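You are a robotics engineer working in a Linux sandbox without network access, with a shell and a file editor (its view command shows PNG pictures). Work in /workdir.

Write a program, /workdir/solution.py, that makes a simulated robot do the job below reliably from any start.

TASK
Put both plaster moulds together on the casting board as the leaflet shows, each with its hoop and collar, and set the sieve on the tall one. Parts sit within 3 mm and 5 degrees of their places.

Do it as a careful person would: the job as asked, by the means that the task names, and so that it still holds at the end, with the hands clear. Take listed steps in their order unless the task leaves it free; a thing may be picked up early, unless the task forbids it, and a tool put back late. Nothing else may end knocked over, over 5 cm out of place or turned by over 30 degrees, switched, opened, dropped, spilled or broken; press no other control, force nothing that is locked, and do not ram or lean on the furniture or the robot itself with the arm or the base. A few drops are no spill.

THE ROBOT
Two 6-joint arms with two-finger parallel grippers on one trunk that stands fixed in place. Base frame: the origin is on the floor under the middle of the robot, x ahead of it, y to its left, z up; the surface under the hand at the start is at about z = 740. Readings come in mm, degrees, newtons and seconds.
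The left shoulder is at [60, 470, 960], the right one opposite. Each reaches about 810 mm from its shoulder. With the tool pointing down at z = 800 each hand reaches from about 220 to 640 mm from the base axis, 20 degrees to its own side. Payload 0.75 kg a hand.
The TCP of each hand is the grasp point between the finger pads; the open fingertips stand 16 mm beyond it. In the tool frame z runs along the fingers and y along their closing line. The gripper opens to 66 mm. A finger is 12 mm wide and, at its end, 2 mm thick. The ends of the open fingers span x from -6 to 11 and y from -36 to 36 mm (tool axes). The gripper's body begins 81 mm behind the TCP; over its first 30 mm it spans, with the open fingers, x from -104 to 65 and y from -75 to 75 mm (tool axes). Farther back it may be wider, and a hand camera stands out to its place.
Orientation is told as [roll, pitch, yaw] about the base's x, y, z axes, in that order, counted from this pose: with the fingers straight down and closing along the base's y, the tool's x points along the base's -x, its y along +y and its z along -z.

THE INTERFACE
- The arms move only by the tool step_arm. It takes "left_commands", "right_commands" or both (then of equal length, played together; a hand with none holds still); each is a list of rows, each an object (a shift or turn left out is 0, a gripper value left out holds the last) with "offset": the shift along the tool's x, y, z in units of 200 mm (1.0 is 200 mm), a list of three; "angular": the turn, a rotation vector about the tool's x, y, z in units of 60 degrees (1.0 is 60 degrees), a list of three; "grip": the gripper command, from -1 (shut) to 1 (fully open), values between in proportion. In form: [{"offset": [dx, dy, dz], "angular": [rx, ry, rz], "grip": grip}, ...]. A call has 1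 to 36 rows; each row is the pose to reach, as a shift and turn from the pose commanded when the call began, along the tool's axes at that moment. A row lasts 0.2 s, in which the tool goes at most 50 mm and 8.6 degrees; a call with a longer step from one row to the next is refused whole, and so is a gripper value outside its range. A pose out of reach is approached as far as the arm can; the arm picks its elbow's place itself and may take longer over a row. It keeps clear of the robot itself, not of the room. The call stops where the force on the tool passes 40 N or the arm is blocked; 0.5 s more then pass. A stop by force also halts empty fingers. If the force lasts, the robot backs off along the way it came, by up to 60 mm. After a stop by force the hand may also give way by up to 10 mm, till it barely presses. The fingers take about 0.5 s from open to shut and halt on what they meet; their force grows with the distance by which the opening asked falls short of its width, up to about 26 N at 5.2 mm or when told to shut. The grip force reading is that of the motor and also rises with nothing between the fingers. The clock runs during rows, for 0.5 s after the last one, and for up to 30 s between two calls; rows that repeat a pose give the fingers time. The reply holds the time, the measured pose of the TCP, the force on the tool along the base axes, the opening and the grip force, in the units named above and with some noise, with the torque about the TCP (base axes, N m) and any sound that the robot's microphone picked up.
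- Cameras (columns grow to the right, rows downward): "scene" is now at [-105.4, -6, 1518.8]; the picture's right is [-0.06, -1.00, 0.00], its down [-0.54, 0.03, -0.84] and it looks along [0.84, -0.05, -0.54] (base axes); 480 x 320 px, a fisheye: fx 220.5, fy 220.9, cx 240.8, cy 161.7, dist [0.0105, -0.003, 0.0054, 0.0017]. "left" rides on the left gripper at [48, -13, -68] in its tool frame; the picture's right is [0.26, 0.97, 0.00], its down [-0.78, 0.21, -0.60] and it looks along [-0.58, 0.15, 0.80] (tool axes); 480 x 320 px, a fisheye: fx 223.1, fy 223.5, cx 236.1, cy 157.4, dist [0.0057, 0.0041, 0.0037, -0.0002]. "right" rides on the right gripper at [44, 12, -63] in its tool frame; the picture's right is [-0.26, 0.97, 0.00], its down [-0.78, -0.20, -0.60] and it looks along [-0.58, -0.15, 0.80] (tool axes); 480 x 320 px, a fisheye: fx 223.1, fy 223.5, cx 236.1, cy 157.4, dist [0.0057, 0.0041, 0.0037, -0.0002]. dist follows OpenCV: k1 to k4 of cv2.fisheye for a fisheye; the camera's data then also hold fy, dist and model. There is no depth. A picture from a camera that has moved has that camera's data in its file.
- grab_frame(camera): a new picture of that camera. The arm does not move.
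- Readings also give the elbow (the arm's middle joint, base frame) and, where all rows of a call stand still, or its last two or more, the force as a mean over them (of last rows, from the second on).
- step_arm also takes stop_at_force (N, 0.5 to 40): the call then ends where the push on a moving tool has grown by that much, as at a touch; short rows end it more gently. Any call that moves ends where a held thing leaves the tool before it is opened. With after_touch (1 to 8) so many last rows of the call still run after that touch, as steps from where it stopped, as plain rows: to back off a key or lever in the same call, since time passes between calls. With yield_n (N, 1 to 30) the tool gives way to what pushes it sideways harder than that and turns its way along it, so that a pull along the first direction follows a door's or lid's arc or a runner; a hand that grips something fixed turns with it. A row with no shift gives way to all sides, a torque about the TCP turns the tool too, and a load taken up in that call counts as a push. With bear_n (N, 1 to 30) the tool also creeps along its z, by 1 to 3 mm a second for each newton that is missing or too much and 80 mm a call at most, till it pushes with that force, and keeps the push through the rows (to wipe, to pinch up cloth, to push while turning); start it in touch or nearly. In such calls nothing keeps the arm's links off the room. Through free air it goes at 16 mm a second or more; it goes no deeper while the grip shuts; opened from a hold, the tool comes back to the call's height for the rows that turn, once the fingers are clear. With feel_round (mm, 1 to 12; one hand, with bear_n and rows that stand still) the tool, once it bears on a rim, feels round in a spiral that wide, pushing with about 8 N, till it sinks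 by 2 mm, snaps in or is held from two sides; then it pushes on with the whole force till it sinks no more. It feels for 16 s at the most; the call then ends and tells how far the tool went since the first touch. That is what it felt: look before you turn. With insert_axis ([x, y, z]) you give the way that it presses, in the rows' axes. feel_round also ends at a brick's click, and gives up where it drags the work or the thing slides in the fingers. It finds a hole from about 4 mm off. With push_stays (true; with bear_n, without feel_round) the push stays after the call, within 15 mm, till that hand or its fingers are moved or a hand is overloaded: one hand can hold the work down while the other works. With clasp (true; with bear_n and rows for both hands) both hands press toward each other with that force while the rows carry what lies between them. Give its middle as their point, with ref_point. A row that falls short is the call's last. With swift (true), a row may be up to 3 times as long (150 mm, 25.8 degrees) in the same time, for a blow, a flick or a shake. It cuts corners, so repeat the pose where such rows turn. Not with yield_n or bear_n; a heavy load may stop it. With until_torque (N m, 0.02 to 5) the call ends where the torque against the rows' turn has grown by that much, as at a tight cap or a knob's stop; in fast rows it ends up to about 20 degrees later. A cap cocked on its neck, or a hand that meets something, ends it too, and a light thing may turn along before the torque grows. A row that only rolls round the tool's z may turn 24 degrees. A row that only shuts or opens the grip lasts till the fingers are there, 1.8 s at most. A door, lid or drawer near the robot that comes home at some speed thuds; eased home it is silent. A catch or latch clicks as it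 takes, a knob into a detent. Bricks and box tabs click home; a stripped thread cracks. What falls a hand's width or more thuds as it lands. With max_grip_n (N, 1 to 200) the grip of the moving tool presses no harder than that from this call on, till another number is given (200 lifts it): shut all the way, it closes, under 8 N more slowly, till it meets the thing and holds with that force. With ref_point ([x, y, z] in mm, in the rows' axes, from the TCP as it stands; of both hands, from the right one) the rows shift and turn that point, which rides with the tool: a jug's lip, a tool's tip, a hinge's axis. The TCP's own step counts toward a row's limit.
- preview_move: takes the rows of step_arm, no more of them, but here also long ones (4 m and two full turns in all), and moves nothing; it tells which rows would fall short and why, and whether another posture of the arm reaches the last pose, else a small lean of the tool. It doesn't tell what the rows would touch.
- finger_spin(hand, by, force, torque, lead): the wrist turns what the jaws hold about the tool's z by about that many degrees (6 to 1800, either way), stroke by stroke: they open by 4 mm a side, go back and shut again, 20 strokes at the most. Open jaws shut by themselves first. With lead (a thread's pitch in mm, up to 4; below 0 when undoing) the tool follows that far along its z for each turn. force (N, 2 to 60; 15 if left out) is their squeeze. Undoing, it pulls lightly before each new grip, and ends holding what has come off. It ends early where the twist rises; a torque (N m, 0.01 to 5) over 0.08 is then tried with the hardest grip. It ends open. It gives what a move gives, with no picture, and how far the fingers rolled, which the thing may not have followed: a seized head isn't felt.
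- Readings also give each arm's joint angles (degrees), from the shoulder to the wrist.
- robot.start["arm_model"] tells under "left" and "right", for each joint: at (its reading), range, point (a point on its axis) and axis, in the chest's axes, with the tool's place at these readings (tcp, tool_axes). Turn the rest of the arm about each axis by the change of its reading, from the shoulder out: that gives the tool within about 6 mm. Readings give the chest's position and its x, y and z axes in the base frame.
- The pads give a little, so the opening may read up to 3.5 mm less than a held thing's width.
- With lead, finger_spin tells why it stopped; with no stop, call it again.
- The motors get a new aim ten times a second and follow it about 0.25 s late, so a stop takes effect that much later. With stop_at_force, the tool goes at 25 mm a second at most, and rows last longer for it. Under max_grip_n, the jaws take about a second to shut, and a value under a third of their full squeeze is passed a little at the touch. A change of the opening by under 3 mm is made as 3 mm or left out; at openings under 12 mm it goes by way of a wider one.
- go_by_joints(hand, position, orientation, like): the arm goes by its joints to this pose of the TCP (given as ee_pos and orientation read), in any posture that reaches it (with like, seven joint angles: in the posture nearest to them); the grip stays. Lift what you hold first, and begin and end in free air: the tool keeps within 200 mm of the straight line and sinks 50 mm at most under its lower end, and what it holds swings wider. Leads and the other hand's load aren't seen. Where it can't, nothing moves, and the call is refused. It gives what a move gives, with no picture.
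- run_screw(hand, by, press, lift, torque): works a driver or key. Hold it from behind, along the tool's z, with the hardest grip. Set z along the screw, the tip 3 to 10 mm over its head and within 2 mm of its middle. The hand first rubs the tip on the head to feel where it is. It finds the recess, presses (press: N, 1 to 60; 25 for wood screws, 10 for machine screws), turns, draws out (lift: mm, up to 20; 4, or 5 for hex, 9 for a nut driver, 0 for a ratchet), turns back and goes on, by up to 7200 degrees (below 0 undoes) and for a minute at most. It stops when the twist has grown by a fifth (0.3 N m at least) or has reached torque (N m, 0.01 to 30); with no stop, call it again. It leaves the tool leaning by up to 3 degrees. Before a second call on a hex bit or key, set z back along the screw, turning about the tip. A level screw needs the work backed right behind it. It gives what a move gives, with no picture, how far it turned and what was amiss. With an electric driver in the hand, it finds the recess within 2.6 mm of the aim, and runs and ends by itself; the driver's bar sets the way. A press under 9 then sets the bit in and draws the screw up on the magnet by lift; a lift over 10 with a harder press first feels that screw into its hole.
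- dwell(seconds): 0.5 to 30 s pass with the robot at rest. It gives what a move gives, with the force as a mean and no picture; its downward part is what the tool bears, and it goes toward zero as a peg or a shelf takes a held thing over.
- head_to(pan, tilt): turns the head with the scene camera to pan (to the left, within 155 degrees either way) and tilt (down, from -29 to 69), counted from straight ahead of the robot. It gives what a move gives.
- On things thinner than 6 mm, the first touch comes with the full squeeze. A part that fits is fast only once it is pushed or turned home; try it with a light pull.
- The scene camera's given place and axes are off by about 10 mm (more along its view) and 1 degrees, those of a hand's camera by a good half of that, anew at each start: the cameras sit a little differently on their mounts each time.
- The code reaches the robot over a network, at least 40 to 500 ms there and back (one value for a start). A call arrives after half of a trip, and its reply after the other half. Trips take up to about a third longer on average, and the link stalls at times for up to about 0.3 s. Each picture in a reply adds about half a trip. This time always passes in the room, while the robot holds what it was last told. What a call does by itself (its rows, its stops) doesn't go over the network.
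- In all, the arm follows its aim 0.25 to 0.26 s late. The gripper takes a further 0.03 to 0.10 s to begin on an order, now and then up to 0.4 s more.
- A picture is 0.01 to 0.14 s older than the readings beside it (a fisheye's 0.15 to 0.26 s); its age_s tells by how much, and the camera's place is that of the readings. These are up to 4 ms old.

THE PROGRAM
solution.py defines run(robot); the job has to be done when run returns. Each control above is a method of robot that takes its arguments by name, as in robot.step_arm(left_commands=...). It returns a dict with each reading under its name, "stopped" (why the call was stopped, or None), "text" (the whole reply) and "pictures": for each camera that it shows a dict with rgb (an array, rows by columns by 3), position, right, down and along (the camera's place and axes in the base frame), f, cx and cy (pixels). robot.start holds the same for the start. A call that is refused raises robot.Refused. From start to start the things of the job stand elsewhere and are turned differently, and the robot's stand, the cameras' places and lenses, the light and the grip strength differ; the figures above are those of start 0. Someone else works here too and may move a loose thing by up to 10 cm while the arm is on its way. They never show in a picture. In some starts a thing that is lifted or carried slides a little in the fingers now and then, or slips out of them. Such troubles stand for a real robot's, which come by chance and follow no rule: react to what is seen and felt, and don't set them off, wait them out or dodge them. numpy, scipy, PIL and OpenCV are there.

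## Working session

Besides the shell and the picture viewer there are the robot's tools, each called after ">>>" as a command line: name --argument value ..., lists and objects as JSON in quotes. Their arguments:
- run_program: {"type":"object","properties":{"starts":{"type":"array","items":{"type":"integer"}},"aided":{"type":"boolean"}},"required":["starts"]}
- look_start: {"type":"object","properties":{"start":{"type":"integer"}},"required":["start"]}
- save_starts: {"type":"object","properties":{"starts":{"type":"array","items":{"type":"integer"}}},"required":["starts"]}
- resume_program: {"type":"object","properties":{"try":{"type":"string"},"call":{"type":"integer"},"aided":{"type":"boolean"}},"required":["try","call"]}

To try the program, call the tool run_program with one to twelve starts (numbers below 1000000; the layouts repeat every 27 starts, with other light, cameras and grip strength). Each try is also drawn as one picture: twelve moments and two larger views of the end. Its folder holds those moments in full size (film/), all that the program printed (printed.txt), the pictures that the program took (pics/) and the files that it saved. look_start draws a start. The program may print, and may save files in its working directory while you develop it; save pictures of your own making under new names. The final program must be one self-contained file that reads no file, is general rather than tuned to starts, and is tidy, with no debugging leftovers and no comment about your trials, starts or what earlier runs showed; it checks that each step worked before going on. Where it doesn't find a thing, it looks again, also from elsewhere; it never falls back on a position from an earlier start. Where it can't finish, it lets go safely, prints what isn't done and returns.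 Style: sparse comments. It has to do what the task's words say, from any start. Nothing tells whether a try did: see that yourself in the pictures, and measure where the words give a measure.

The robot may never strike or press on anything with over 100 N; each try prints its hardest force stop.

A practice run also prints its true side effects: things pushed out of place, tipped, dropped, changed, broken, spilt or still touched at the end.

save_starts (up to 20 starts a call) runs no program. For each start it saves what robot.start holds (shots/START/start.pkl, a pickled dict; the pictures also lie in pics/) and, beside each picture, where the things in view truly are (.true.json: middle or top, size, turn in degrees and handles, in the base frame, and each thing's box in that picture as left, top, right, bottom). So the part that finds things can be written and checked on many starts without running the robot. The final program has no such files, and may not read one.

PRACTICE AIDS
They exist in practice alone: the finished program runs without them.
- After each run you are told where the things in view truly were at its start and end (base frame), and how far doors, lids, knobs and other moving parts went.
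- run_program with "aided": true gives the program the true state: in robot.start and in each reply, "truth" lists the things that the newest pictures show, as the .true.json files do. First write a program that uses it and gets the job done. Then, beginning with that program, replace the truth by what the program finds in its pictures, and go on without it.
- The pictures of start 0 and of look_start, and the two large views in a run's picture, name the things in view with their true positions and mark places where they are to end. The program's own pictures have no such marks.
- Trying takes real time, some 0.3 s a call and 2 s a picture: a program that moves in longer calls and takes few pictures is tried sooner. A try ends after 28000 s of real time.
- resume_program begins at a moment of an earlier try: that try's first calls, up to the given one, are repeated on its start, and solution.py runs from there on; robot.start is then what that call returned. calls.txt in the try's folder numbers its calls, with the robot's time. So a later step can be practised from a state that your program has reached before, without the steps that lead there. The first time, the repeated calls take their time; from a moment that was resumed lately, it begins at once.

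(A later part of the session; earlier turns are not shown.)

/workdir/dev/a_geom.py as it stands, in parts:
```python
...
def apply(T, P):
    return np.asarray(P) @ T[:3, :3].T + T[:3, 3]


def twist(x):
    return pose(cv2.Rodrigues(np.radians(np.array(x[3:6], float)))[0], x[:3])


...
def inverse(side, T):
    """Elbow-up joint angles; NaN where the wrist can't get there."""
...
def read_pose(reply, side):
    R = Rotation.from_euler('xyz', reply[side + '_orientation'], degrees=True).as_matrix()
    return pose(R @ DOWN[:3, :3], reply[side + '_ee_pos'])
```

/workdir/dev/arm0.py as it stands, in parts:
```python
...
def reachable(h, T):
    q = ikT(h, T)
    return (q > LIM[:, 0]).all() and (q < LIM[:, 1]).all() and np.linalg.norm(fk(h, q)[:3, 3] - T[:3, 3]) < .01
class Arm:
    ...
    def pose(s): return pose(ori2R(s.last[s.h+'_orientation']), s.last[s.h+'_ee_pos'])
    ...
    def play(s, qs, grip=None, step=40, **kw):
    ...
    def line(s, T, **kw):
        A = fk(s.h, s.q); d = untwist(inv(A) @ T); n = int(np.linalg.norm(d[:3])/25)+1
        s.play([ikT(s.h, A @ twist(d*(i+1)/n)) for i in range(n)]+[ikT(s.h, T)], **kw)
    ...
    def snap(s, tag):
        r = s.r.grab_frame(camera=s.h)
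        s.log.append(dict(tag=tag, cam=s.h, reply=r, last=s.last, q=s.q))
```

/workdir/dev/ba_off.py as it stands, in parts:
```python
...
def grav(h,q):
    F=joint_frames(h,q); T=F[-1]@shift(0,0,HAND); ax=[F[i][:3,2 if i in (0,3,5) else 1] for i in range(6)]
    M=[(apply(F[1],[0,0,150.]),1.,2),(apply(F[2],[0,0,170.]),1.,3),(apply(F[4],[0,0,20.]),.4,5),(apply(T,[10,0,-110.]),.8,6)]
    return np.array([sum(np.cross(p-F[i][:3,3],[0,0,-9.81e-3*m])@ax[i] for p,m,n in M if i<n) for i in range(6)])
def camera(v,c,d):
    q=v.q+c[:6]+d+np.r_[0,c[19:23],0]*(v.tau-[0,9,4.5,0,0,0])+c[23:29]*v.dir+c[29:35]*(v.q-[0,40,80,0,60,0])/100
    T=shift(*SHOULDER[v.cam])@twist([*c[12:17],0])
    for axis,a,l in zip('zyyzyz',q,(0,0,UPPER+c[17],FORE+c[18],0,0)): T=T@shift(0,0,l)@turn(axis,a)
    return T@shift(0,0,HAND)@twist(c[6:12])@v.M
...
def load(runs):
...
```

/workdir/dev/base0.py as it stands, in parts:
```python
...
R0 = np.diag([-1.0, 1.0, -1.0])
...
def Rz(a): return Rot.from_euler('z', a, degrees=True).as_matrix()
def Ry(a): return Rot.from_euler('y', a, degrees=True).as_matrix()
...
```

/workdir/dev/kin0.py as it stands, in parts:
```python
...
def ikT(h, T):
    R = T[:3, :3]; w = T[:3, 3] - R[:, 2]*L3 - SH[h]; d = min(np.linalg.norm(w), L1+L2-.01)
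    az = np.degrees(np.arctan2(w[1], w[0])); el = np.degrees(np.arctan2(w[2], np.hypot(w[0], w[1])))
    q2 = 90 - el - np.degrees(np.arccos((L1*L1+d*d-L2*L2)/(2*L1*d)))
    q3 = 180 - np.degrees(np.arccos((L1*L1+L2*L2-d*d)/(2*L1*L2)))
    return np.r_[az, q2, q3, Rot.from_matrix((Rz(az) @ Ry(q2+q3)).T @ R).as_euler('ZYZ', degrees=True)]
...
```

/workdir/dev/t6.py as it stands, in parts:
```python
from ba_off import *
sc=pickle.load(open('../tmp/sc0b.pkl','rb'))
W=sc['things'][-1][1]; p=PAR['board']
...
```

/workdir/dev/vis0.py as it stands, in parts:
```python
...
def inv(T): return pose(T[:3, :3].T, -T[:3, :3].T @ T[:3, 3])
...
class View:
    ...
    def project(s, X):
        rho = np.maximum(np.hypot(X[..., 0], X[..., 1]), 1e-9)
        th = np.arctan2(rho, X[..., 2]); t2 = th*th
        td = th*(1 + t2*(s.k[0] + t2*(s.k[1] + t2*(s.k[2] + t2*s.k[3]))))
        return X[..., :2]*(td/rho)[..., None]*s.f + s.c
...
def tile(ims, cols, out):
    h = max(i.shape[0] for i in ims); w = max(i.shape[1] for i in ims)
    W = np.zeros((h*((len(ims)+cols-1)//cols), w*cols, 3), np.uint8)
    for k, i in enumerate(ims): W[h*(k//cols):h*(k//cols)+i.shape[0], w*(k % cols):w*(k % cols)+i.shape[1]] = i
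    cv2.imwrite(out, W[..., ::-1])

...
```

View /workdir/tmp/a.png

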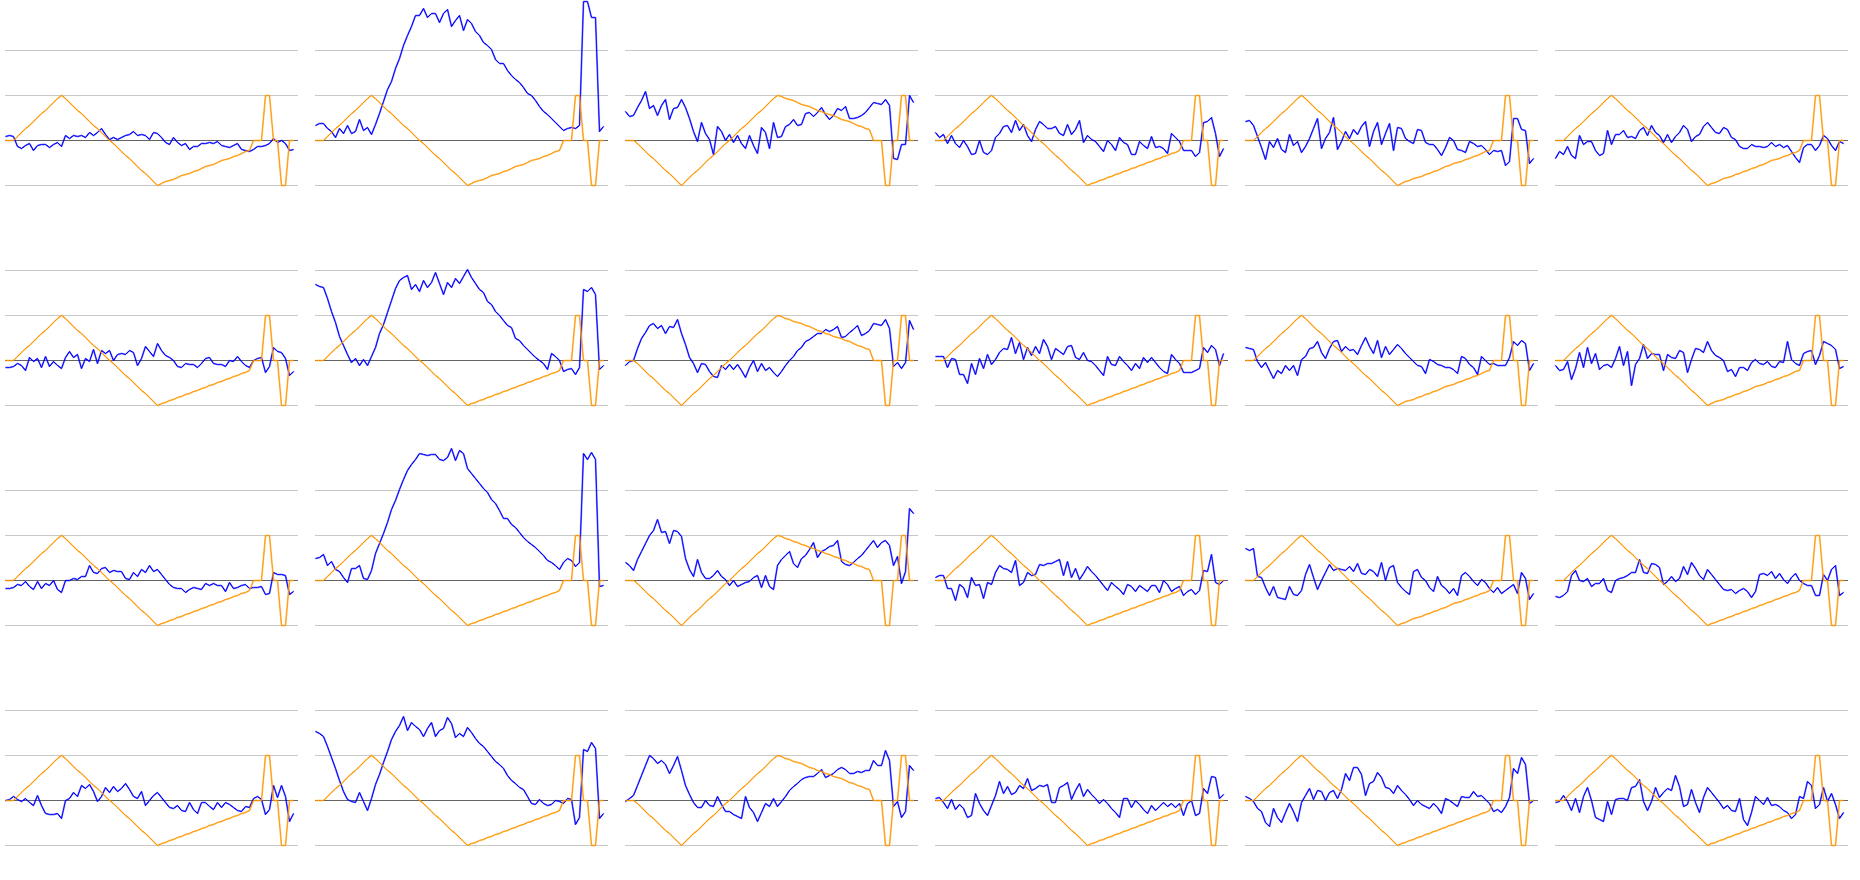

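```bash
cd /workdir/dev; python3 - <<'E'
import pickle,numpy as np,cv2
np.set_printoptions(suppress=True,linewidth=250,precision=2)
R=pickle.load(open(f'../runs/006_start0/rec.pkl','rb'))
S=R[:73]; c=np.array([x[1] for x in S]); q=np.array([x[2] for x in S]); ja=np.array([x[6] for x in S])
for i in list(range(0,22))+list(range(38,73)): print(f'{c[i,0]:5.2f}',q[i],ja[i]-ja[0],S[i][3])
E
```

```text
 0.00 [ 0.09  0.32  0.64  0.16  0.42 -0.42] [0. 0. 0. 0. 0. 0. 0.] [-7.9, 6.9, 0.2]
 0.00 [ 0.11  0.38  0.53  0.06  0.43 -0.26] [ 0.   0.1  0.  -0.1  0.   0.   0. ] [-7.6, 6.3, 0.3]
 0.00 [ 0.07  0.37  0.54  0.12  0.33 -0.32] [ 0.   0.1  0.  -0.1  0.   0.   0. ] [-6.3, 5.9, 0.7]
 0.25 [0.11 0.5  0.48 0.18 0.32 0.1 ] [ 0.   0.2  0.  -0.2  0.  -0.1 -0.5] [-7.9, 4.7, 1.0]
 0.50 [0.31 0.68 0.38 0.59 0.34 0.17] [-0.2  0.3  0.  -0.2 -0.5 -0.1 -0.6] [-9.0, 5.9, 0.5]
 0.75 [0.62 0.81 0.33 0.67 0.32 0.35] [-0.6  0.5  0.  -0.3 -0.5 -0.1 -0.8] [-9.4, 6.3, -0.1]
 1.00 [ 0.93  1.25 -0.31  0.83  0.96  1.09] [-0.9  0.9  0.  -1.  -0.7  0.6 -1.5] [-9.7, 5.9, -0.2]
 1.25 [ 1.02  1.4  -0.47  1.25  1.07  1.15] [-1.   1.   0.  -1.  -1.1  0.6 -1.6] [-5.2, 3.9, 0.9]
 1.50 [ 1.37  1.82 -0.95  1.35  1.53  1.46] [-1.3  1.5  0.  -1.5 -1.3  1.1 -1.8] [-10.0, 7.0, -0.3]
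 1.75 [ 1.65  1.89 -0.99  1.43  1.54  1.71] [-1.6  1.5  0.  -1.6 -1.3  1.1 -2.1] [-5.4, 3.6, 2.3]
 2.00 [ 1.9   2.19 -1.11  1.7   1.72  1.77] [-1.9  1.9  0.  -1.8 -1.5  1.3 -2.2] [-11.1, 6.8, -1.0]
 2.25 [ 2.09  2.71 -1.8   2.24  2.38  1.9 ] [-2.   2.3  0.  -2.3 -2.1  1.9 -2.3] [-10.4, 7.1, -1.1]
 2.50 [ 2.39  2.72 -1.8   2.23  2.37  2.21] [-2.3  2.3  0.  -2.4 -2.1  1.9 -2.6] [-4.7, 3.5, 1.5]
 2.75 [ 2.7   3.02 -2.03  2.44  2.71  2.95] [-2.6  2.7  0.  -2.6 -2.3  2.2 -3.3] [-10.9, 6.9, 0.1]
 3.00 [ 2.86  3.12 -2.1   2.76  2.73  2.91] [-2.8  2.8  0.  -2.7 -2.6  2.2 -3.3] [-6.8, 3.5, 0.3]
 2.75 [ 2.84  3.09 -2.04  2.81  2.61  2.87] [-2.8  2.8  0.  -2.7 -2.6  2.2 -3.3] [-9.3, 7.8, -0.9]
 2.50 [ 2.54  3.08 -2.03  2.63  2.53  2.62] [-2.5  2.8  0.  -2.7 -2.5  2.1 -3. ] [-1.7, 1.2, 0.6]
 2.25 [ 2.36  3.1  -2.07  2.55  2.51  2.47] [-2.3  2.8  0.  -2.7 -2.4  2.1 -2.9] [-1.3, 2.1, 0.2]
 2.00 [ 2.07  3.11 -2.03  2.32  2.48  2.05] [-2.   2.8  0.  -2.7 -2.2  2.1 -2.4] [-2.1, 1.0, 0.2]
 1.75 [ 1.84  3.06 -1.36  1.92  1.55  1.83] [-1.8  2.8  0.  -2.1 -1.8  1.2 -2.2] [6.9, -4.3, 1.5]
 1.50 [ 1.56  3.08 -1.36  1.93  1.54  1.54] [-1.5  2.8  0.  -2.  -1.8  1.1 -1.9] [5.5, -3.8, 0.1]
 1.25 [ 1.42  3.07 -1.23  1.47  1.41  1.45] [-1.3  2.7  0.  -1.9 -1.3  1.  -1.9] [7.6, -4.6, 0.4]
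-3.00 [-2.85 -0.32  3.06 -2.89 -2.73 -2.61] [ 2.9 -0.7  0.   2.5  3.  -3.1  2.2] [2.6, -1.6, -4.5]
-2.90 [-2.85 -0.32  2.98 -2.89 -2.65 -2.61] [ 2.9 -0.7  0.   2.4  3.  -3.1  2.2] [1.6, -1.8, -3.6]
-2.80 [-2.86 -0.4   3.09 -2.83 -2.77 -2.64] [ 2.9 -0.7  0.   2.4  3.  -3.1  2.2] [7.2, -6.5, -1.3]
-2.70 [-2.79 -0.39  3.03 -2.84 -2.72 -2.57] [ 2.9 -0.7  0.   2.4  3.  -3.1  2.2] [2.6, -4.8, -3.0]
-2.60 [-2.54 -0.43  3.05 -2.86 -2.68 -2.31] [ 2.6 -0.7  0.   2.4  3.  -3.1  1.9] [1.9, -2.9, -2.5]
-2.50 [-2.55 -0.39  2.82 -2.51 -2.27 -2.27] [ 2.6 -0.8  0.   2.2  2.7 -2.7  1.9] [-1.9, 1.9, -3.5]
-2.40 [-2.53 -0.39  2.74 -2.5  -2.19 -2.35] [ 2.6 -0.8  0.   2.2  2.7 -2.7  1.9] [-3.0, 1.8, -3.8]
-2.30 [-2.39 -0.52  2.89 -2.54 -2.35 -2.28] [ 2.5 -0.8  0.   2.2  2.7 -2.7  1.9] [-0.2, -0.5, -2.2]
-2.20 [-2.41 -0.51  2.82 -2.15 -2.3  -2.34] [ 2.4 -0.8  0.   2.1  2.3 -2.7  1.9] [-2.3, 1.6, -2.7]
-2.10 [-2.25 -0.41  2.63 -2.16 -2.2  -2.29] [ 2.3 -0.8  0.   2.1  2.3 -2.7  1.9] [-4.1, 2.4, -1.5]
-2.00 [-2.14 -0.45  2.6  -2.11 -2.22 -2.19] [ 2.2 -0.8  0.   2.1  2.3 -2.7  1.7] [-3.0, 2.0, -1.5]
-1.90 [-1.98 -0.48  2.62 -2.22 -2.25 -1.99] [ 2.1 -0.8  0.   2.   2.3 -2.6  1.6] [-4.0, 2.5, -2.8]
-1.80 [-1.89 -0.46  2.37 -2.13 -1.97 -1.94] [ 1.9 -0.8  0.   1.8  2.3 -2.3  1.5] [-5.0, 4.8, -2.2]
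-1.70 [-1.75 -0.43  2.15 -1.73 -1.64 -1.85] [ 1.8 -0.8  0.   1.6  1.9 -2.1  1.5] [-5.7, 4.4, -2.7]
-1.60 [-1.67 -0.44  2.14 -1.73 -1.61 -1.77] [ 1.7 -0.8  0.   1.6  1.9 -2.1  1.4] [-1.7, 0.4, -0.5]
-1.50 [-1.53 -0.47  2.19 -1.69 -1.72 -1.64] [ 1.6 -0.8  0.   1.6  1.9 -2.1  1.3] [-2.3, 0.4, 0.2]
-1.40 [-1.51 -0.42  2.06 -1.33 -1.64 -1.45] [ 1.6 -0.8  0.   1.5  1.5 -2.1  1.1] [-7.1, 5.6, -1.4]
-1.30 [-1.45 -0.42  2.03 -1.47 -1.59 -1.44] [ 1.5 -0.8  0.   1.5  1.6 -2.   1. ] [-7.1, 4.9, -1.0]
-1.20 [-1.36 -0.46  1.68 -1.34 -1.23 -1.31] [ 1.4 -0.8  0.   1.1  1.4 -1.6  0.9] [-9.6, 7.6, -2.5]
-1.10 [-1.21 -0.47  1.57 -1.29 -1.18 -1.27] [ 1.3 -0.8  0.   0.9  1.4 -1.5  0.9] [-6.4, 3.7, 0.1]
-1.00 [-1.08 -0.43  1.5  -1.3  -1.15 -1.13] [ 1.2 -0.8  0.   0.9  1.4 -1.5  0.8] [-3.3, 2.7, 1.4]
-0.90 [-1.11 -0.42  1.44 -0.74 -1.02 -1.16] [ 1.1 -0.7  0.   0.8  0.9 -1.4  0.8] [-8.2, 6.8, -1.1]
-0.80 [-1.03 -0.4   1.42 -0.74 -1.01 -1.18] [ 1.1 -0.7  0.   0.8  0.9 -1.4  0.8] [-6.1, 5.3, -0.2]
-0.70 [-0.95 -0.4   1.43 -0.74 -1.02 -1.2 ] [ 1.  -0.7  0.   0.8  0.9 -1.4  0.8] [-5.6, 3.8, -0.3]
 0.00 [-0.21  0.22  0.83 -0.24 -0.23 -0.16] [ 0.3 -0.1  0.   0.3  0.4 -0.7 -0.2] [-10.0, 7.1, -1.6]
 0.00 [-0.15  0.26  0.81 -0.24 -0.25 -0.1 ] [ 0.2 -0.1  0.   0.2  0.4 -0.7 -0.3] [-8.1, 6.4, -0.6]
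 0.00 [-0.14  0.28  0.78 -0.24 -0.24 -0.1 ] [ 0.2 -0.1  0.   0.2  0.4 -0.7 -0.3] [-7.8, 5.5, 0.4]
 3.00 [ 2.89  3.26 -2.11  2.63  2.43  2.77] [-2.8  3.   0.  -2.8 -2.5  2.1 -3.1] [-10.4, 6.8, -0.3]
 3.00 [ 2.92  3.33 -2.23  2.72  2.52  2.88] [-2.9  3.   0.  -2.8 -2.6  2.1 -3.2] [-9.5, 6.5, -0.5]
 0.00 [ 0.03  3.08 -0.41  0.4   0.47  0.11] [ 0.   2.8  0.  -1.1 -0.3  0.1 -0.5] [11.2, -10.1, -1.3]
 0.00 [-0.05  3.09 -0.43  0.4   0.48  0.03] [ 0.1  2.7  0.  -1.  -0.3  0.1 -0.4] [11.8, -8.9, -0.4]
-3.00 [-3.02 -0.27  2.89 -2.5  -2.77 -3.11] [ 3.1 -0.6  0.   2.2  2.7 -3.2  2.7] [10.2, -9.3, -0.9]
-3.00 [-3.08 -0.27  2.9  -2.86 -2.79 -3.24] [ 3.1 -0.6  0.   2.3  3.  -3.2  2.8] [8.4, -7.8, -1.8]
 0.00 [-0.24  0.18  0.98 -0.37 -0.53 -0.04] [ 0.3 -0.1  0.   0.3  0.5 -0.9 -0.3] [-8.8, 7.9, 0.0]
 0.00 [-0.21  0.31  0.83 -0.19 -0.41 -0.07] [ 0.3  0.   0.   0.2  0.3 -0.8 -0.4] [-9.8, 6.7, -0.9]
```

```bash
cd /workdir/dev; cat kin0.py | head -30; cat > ex5.py <<'E'
def head(hd, az, tilt):
    return Rz(az) @ Ry(-tilt) @ Rz(hd-az) @ R0
SURVEY=[(440,90,975,0,0),(440,190,960,-90,12),(500,70,960,-160,22),(310,100,1000,10,-5),(540,170,965,15,15),(330,400,985,10,-10),(530,420,970,0,0),(480,560,975,-80,0)]
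def run(robot):
    log=[]; A={h:Arm(robot,h,log) for h in ('left','right')}
    park={h:np.array([sg*20,-15,115,0,80,0.]) for h,sg in (('left',1),('right',-1))}
    for h in A: A[h].play([park[h]])
    robot.head_to(pan=0,tilt=50); last=robot.dwell(seconds=.5)
    log.append(dict(tag='scene',cam='scene',reply=robot.grab_frame(camera='scene'),last=last))
    for h,sg in (('left',1),('right',-1)):
        a=A[h]
        for x,y,z,hd,tilt in SURVEY:
            az=np.degrees(np.arctan2(sg*(y-470),x-60)); T=pose(head(sg*hd,az,tilt),[x,sg*y,z])
            assert reachable(h,T),(x,y,ikT(h,T))
            a.play([ikT(h,T)]); a.snap('survey')
        a.play([park[h]])
    if abs(robot.start['left_ee_pos'][0]-385.7)<.5:
        L,R=A['left'],A['right']
        L.play([ikT('left',pose(head(0,-52,0),[420,10,950]))])
        R.play([ikT('right',pose(head(52,52,50),[312,-128,925]))])
        for w in (66,20):
            for hd in ((-128,-98,-68,-38,-8,22,52,112,-188) if w==66 else (-128,-38,52)):
                L.play([ikT('left',pose(head(hd,-52,0),[420,10,950]))],grip=w); R.last=robot.dwell(seconds=.5); R.snap('grip')
            L.last=R.last; L.snap('grip')
        for w in (45,20,0):
            R.play([R.q,R.q],grip=w); R.last=robot.dwell(seconds=.5); R.snap('own')
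    pickle.dump(dict(start=robot.start,log=log),open('log.pkl','wb'))
E
cat base0.py vis0.py kin0.py arm0.py ex5.py | grep -v "^from base0\|^from vis0\|^from kin0" > ../solution.py; cd ..; python3 - <<'E'
from solution import *
np.set_printoptions(suppress=True,linewidth=250,precision=1)
for h,sg in (('left',1),('right',-1)):
    for x,y,z,hd,tilt in SURVEY:
        az=np.degrees(np.arctan2(sg*(y-470),x-60)); T=pose(head(sg*hd,az,tilt),[x,sg*y,z]); print(ikT(h,T),reachable(h,T))
print(ikT('right',pose(head(52,52,50),[312,-128,925])))
for hd in (-128,52,112,-188): print(ikT('left',pose(head(hd,-52,0),[420,10,950])))
E
```

```text
from vis0 import *
from base0 import SH, Rz, Ry, ori2R
L1, L2, L3 = 305.8, 300., 199.7
def chain(h, q):
    """frames of the joints; q=[az,q2,q3,a,b,c] deg"""
    T = pose(Rz(q[0]), SH[h]); F = [T]
    T = T @ pose(Ry(q[1])); F.append(T)
    T = T @ pose(Ry(q[2]), (0, 0, L1)); F.append(T)
    T = T @ pose(Rz(q[3]), (0, 0, L2)); F.append(T)
    T = T @ pose(Ry(q[4])); F.append(T)
    T = T @ pose(Rz(q[5])); F.append(T)
    return F, T @ pose(p=(0, 0, L3))
def fk(h, q): return chain(h, q)[1]
def ikT(h, T):
    R = T[:3, :3]; w = T[:3, 3] - R[:, 2]*L3 - SH[h]; d = min(np.linalg.norm(w), L1+L2-.01)
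    az = np.degrees(np.arctan2(w[1], w[0])); el = np.degrees(np.arctan2(w[2], np.hypot(w[0], w[1])))
    q2 = 90 - el - np.degrees(np.arccos((L1*L1+d*d-L2*L2)/(2*L1*d)))
    q3 = 180 - np.degrees(np.arccos((L1*L1+L2*L2-d*d)/(2*L1*L2)))
    return np.r_[az, q2, q3, Rot.from_matrix((Rz(az) @ Ry(q2+q3)).T @ R).as_euler('ZYZ', degrees=True)]
def torques(h, q, com=(10, 0, -110), mh=.8):
    F, T = chain(h, q); ax = [F[i][:3, 2 if i in (0, 3, 5) else 1] for i in range(6)]
    M = [(apply(F[1], np.array([0, 0, 150.])), 1.0, 2), (apply(F[2], np.array([0, 0, 170.])), 1.0, 3), (apply(F[4], np.array([0, 0, 20.])), .4, 5), (apply(T, np.array(com, float)), mh, 6)]
    return np.array([sum(np.cross(p-F[i][:3, 3], [0, 0, -9.81e-3*m]) @ ax[i] for p, m, n in M if i < n) for i in range(6)])
[-45.   51.2  34.4   0.   94.4 -45. ] True
[-36.4  27.3  77.4   0.   63.3  53.6] True
[-42.3  46.3  48.7  -0.   63.  117.7] True
[-56.   32.6  61.    0.   91.4 -66. ] True
[-32.   44.7  49.1   0.   71.3 -47. ] True
[-14.5   4.8 101.3   0.   83.9 -24.5] True
[-6.1 35.  62.8 -0.  82.2 -6.1] True
[12.1 26.3 75.1  0.  78.6 92.1] True
[45.  51.2 34.4  0.  94.4 45. ] True
[ 36.4  27.3  77.4  -0.   63.3 -53.6] True
[  42.3   46.3   48.7    0.    63.  -117.7] True
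[56.  32.6 61.  -0.  91.4 66. ] True
[32.  44.7 49.1  0.  71.3 47. ] True
[ 14.5   4.8 101.3   0.   83.9  24.5] True
[ 6.1 35.  62.8  0.  82.2  6.1] True
[-12.1  26.3  75.1   0.   78.6 -92.1] True
[  54.5   10.4  123.3 -152.5    4.2  154.1]
[-52.   71.7   0.7  -0.  107.7  76. ]
[ -52.    71.7    0.7    0.   107.7 -104. ]
[ -52.    71.7    0.7    0.   107.7 -164. ]
[-52.   71.7   0.7   0.  107.7 136. ]
```

```bash
cd /workdir/dev; sed -i 's/\[420,10,950\]/[390,40,935]/g; s/head(52,52,50),\[312,-128,925\]/head(56,56,34),[290,-110,915]/' ex5.py; cat base0.py vis0.py kin0.py arm0.py ex5.py | grep -v "^from base0\|^from vis0\|^from kin0" > ../solution.py; cd ..; python3 - <<'E'
from solution import *
np.set_printoptions(suppress=True,linewidth=250,precision=1)
print(ikT('right',pose(head(56,56,34),[290,-110,915])))
for hd in (-128,52,112,-188): print(ikT('left',pose(head(hd,-52,0),[390,40,935])))
E
```

```text
[ 57.9  13.8 112.2  -3.2  20.    4.6]
[-52.5  52.4  39.9   0.   87.7  75.5]
[ -52.5   52.4   39.9   -0.    87.7 -104.5]
[ -52.5   52.4   39.9    0.    87.7 -164.5]
[-52.5  52.4  39.9   0.   87.7 135.5]
```

>>> run_program --starts '[0]' --aided true

```text
start 0: the program ran to its end; ended at 133 s after 93 calls; force stops 0; side effects: none; picture: runs/008_start0/film.png
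truly, at the start (base frame, mm): vase mould foot middle [570.0, 298.0, 756.0], turned -4.0 degrees; vase mould quarter middle [343.0, 410.0, 790.0], turned -90.0 degrees; vase mould quarter middle [470.0, 459.0, 790.0], turned 97.0 degrees; vase mould quarter middle [303.0, 12.0, 790.0], turned 49.0 degrees; vase mould quarter middle [305.0, 118.0, 790.0], turned -6.0 degrees; red hoop middle [682.0, 478.0, 748.0], turned 105.0 degrees; vase mould collar middle [336.0, 284.0, 755.0], turned -159.0 degrees; yellow slip sieve middle [360.0, -224.0, 757.0], turned -6.0 degrees; egg cup mould foot middle [413.0, -381.0, 756.0], turned -75.0 degrees; egg cup mould half middle [372.0, -113.0, 770.0], turned 104.0 degrees; egg cup mould half middle [490.0, -181.0, 770.0], turned 59.0 degrees; blue hoop middle [604.0, -359.0, 748.0], turned -6.0 degrees; egg cup mould collar middle [622.0, -201.0, 752.0], turned -51.0 degrees; orange guide roller middle [580.0, -1013.0, 757.0], turned -90.0 degrees; thumb nut middle [435.0, -1050.0, 747.0], turned -90.0 degrees; orange guide roller middle [580.0, -1063.0, 757.0], turned -90.0 degrees
truly, at the end (base frame, mm): vase mould foot middle [570.0, 298.0, 756.0], turned -4.0 degrees; vase mould quarter middle [343.0, 410.0, 790.0], turned -90.0 degrees; vase mould quarter middle [470.0, 459.0, 790.0], turned 97.0 degrees; vase mould quarter middle [303.0, 12.0, 790.0], turned 49.0 degrees; vase mould quarter middle [305.0, 118.0, 790.0], turned -6.0 degrees; red hoop middle [682.0, 478.0, 748.0], turned 105.0 degrees; vase mould collar middle [336.0, 284.0, 755.0], turned -159.0 degrees; yellow slip sieve middle [360.0, -224.0, 757.0], turned -6.0 degrees; egg cup mould foot middle [413.0, -381.0, 756.0], turned -75.0 degrees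; egg cup mould half middle [372.0, -113.0, 770.0], turned 104.0 degrees; egg cup mould half middle [490.0, -181.0, 770.0], turned 59.0 degrees; blue hoop middle [604.0, -359.0, 748.0], turned -6.0 degrees; egg cup mould collar middle [622.0, -201.0, 752.0], turned -51.0 degrees; leaflet middle [758.0, 71.0, 873.0], turned -94.0 degrees
```

```bash
cd /workdir/dev; python3 - <<'E'
import pickle,numpy as np,cv2
from vis0 import tile
D=pickle.load(open('../runs/008_start0/log.pkl','rb')); L=D['log']
im=lambda l:l['reply']['pictures'][l['cam']]['rgb'][::(1 if l['cam']=='scene' else -1),::(1 if l['cam']=='scene' else -1)]
tile([im(l) for l in L[:9]]+[im(L[i]) for i in (9,13,16)],4,'../tmp/a.png')
tile([(255*(im(l)/255.)**.6).astype(np.uint8) for l in L[17:]][:16],4,'../tmp/b.png'); print([(i,l['cam'],l['tag']) for i,l in enumerate(L)][17:])
E
```

```text
[(17, 'right', 'grip'), (18, 'right', 'grip'), (19, 'right', 'grip'), (20, 'right', 'grip'), (21, 'right', 'grip'), (22, 'right', 'grip'), (23, 'right', 'grip'), (24, 'right', 'grip'), (25, 'right', 'grip'), (26, 'left', 'grip'), (27, 'right', 'grip'), (28, 'right', 'grip'), (29, 'right', 'grip'), (30, 'left', 'grip'), (31, 'right', 'own'), (32, 'right', 'own'), (33, 'right', 'own')]
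```

View /workdir/tmp/a.png

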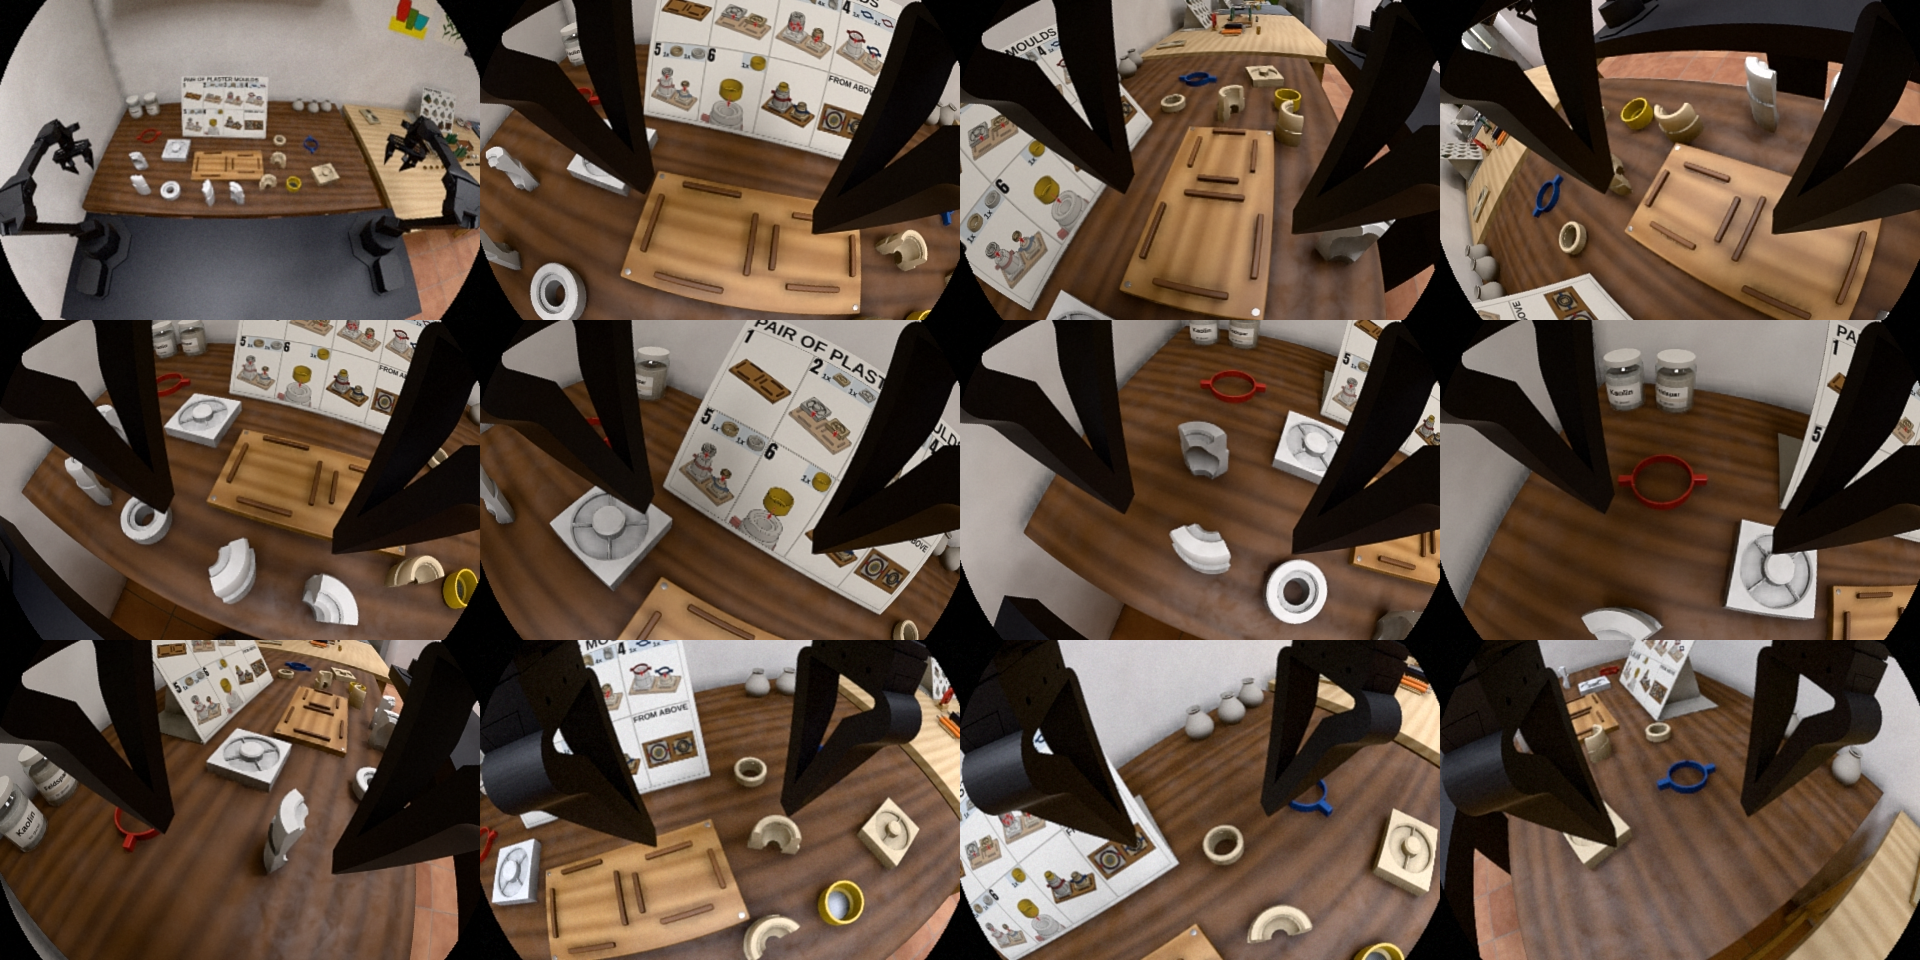

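View /workdir/tmp/b.png

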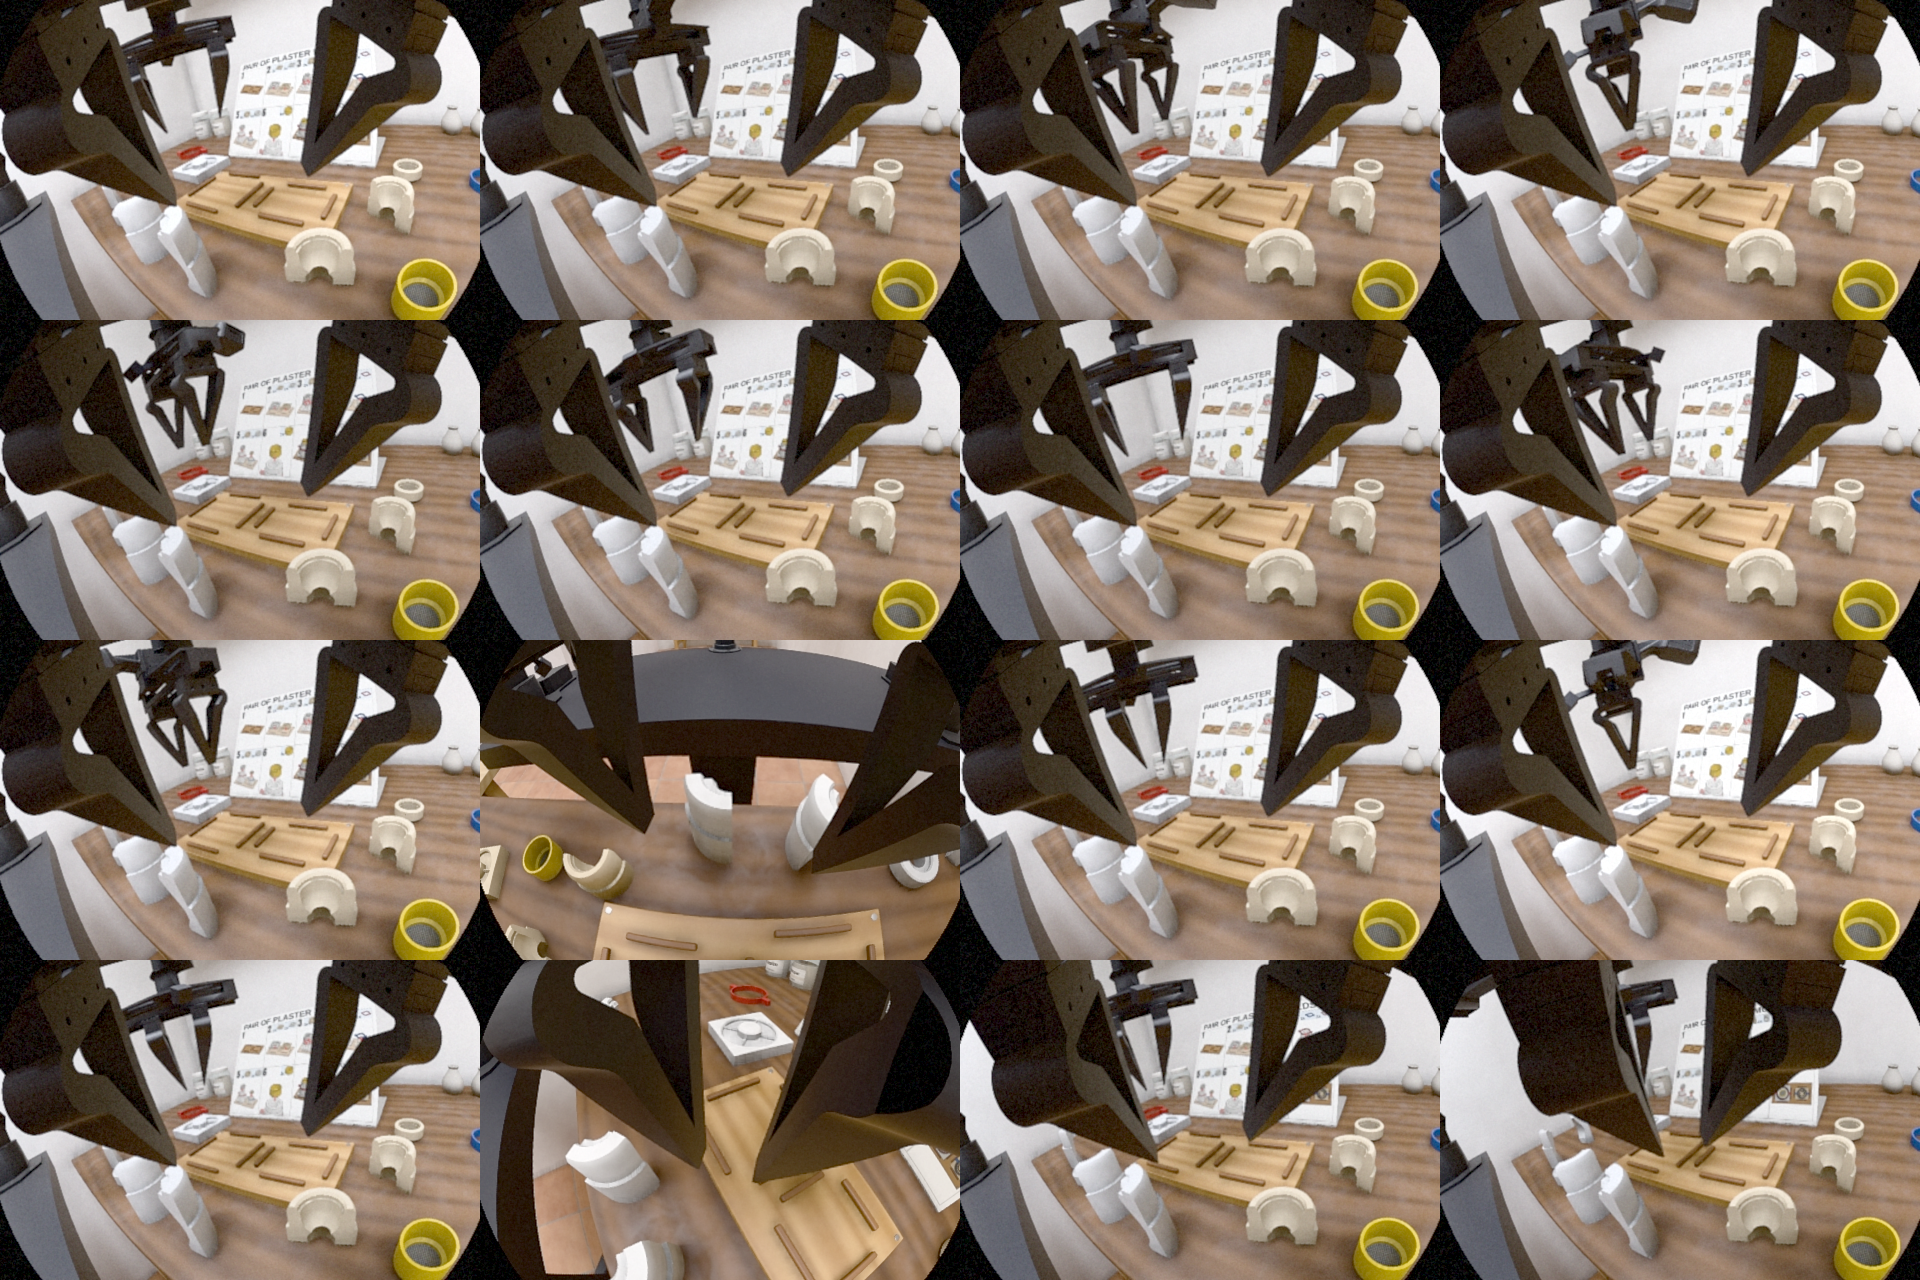

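```bash
cd /workdir/dev; cat > t8.py <<'E'
from ba_off import *
sc=pickle.load(open('../tmp/sc0b.pkl','rb'))
D=pickle.load(open('../runs/008_start0/log.pkl','rb')); L=D['log']
M={h:[v.M for v in sc['views'] if v.cam==h][0] for h in SIDES}
class O: pass
def cam(h,Tread):
    v=O(); v.cam=h; v.M=M[h]; v.q=inverse(h,Tread); v.tau=grav(h,v.q); v.dir=np.zeros(6); c=sc['cal'][h]; C=camera(v,c,np.zeros(6)); return C, C@inv(v.M)@inv(twist(c[6:12]))
ims=[]
for i,(ax,ay) in ((23,(1,0)),(17,(1,0)),(20,(0,0)),(28,(0,0))):
    l=L[i]; v=V0(l['reply']['pictures']['right']); C=cam('right',v.T@inv(M['right']))[0]; Tl=cam('left',read_pose(l['last'],'left'))[1]
    A=inv(C)@Tl; print(i,inv(A)[:3,3],l['last']['left_grip_width'])
    s=np.arange(-80,80,.25); z=np.arange(-130,25,.25); S,Z=np.meshgrid(s,z)
    eye=inv(A)[:3,3]
    P=np.stack([0*S,S,Z],-1) if ax else np.stack([S,0*S+np.sign(eye[1])*l['last']['left_grip_width']/2,Z],-1)
    uv=v.project(apply(A,P)).astype(np.float32); im=cv2.remap(v.rgb,uv[...,0],uv[...,1],cv2.INTER_CUBIC); im=(255*(im/255.)**.6).astype(np.uint8)
    for k in range(-80,80,10): cv2.line(im,((k+80)*4,0),((k+80)*4,620),(0,255,0) if k else (255,0,0),1); cv2.putText(im,str(k),((k+80)*4+2,612),0,.4,(255,0,0))
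    for k in range(-130,25,10): cv2.line(im,(0,(k+130)*4),(640,(k+130)*4),(0,255,0) if k else (255,0,0),1); cv2.putText(im,str(k),(2,(k+130)*4-2),0,.4,(255,0,0))
    ims.append(im)
tile(ims,2,'../tmp/a.png')
E
python3 t8.py
```

```text
23 [267.57 -18.81 -11.16] 65.9
17 [-269.55   15.75   -8.47] 65.9
20 [ -19.64 -268.09   -9.14] 65.9
28 [ -17.4  -267.78  -11.65] 20.2
```

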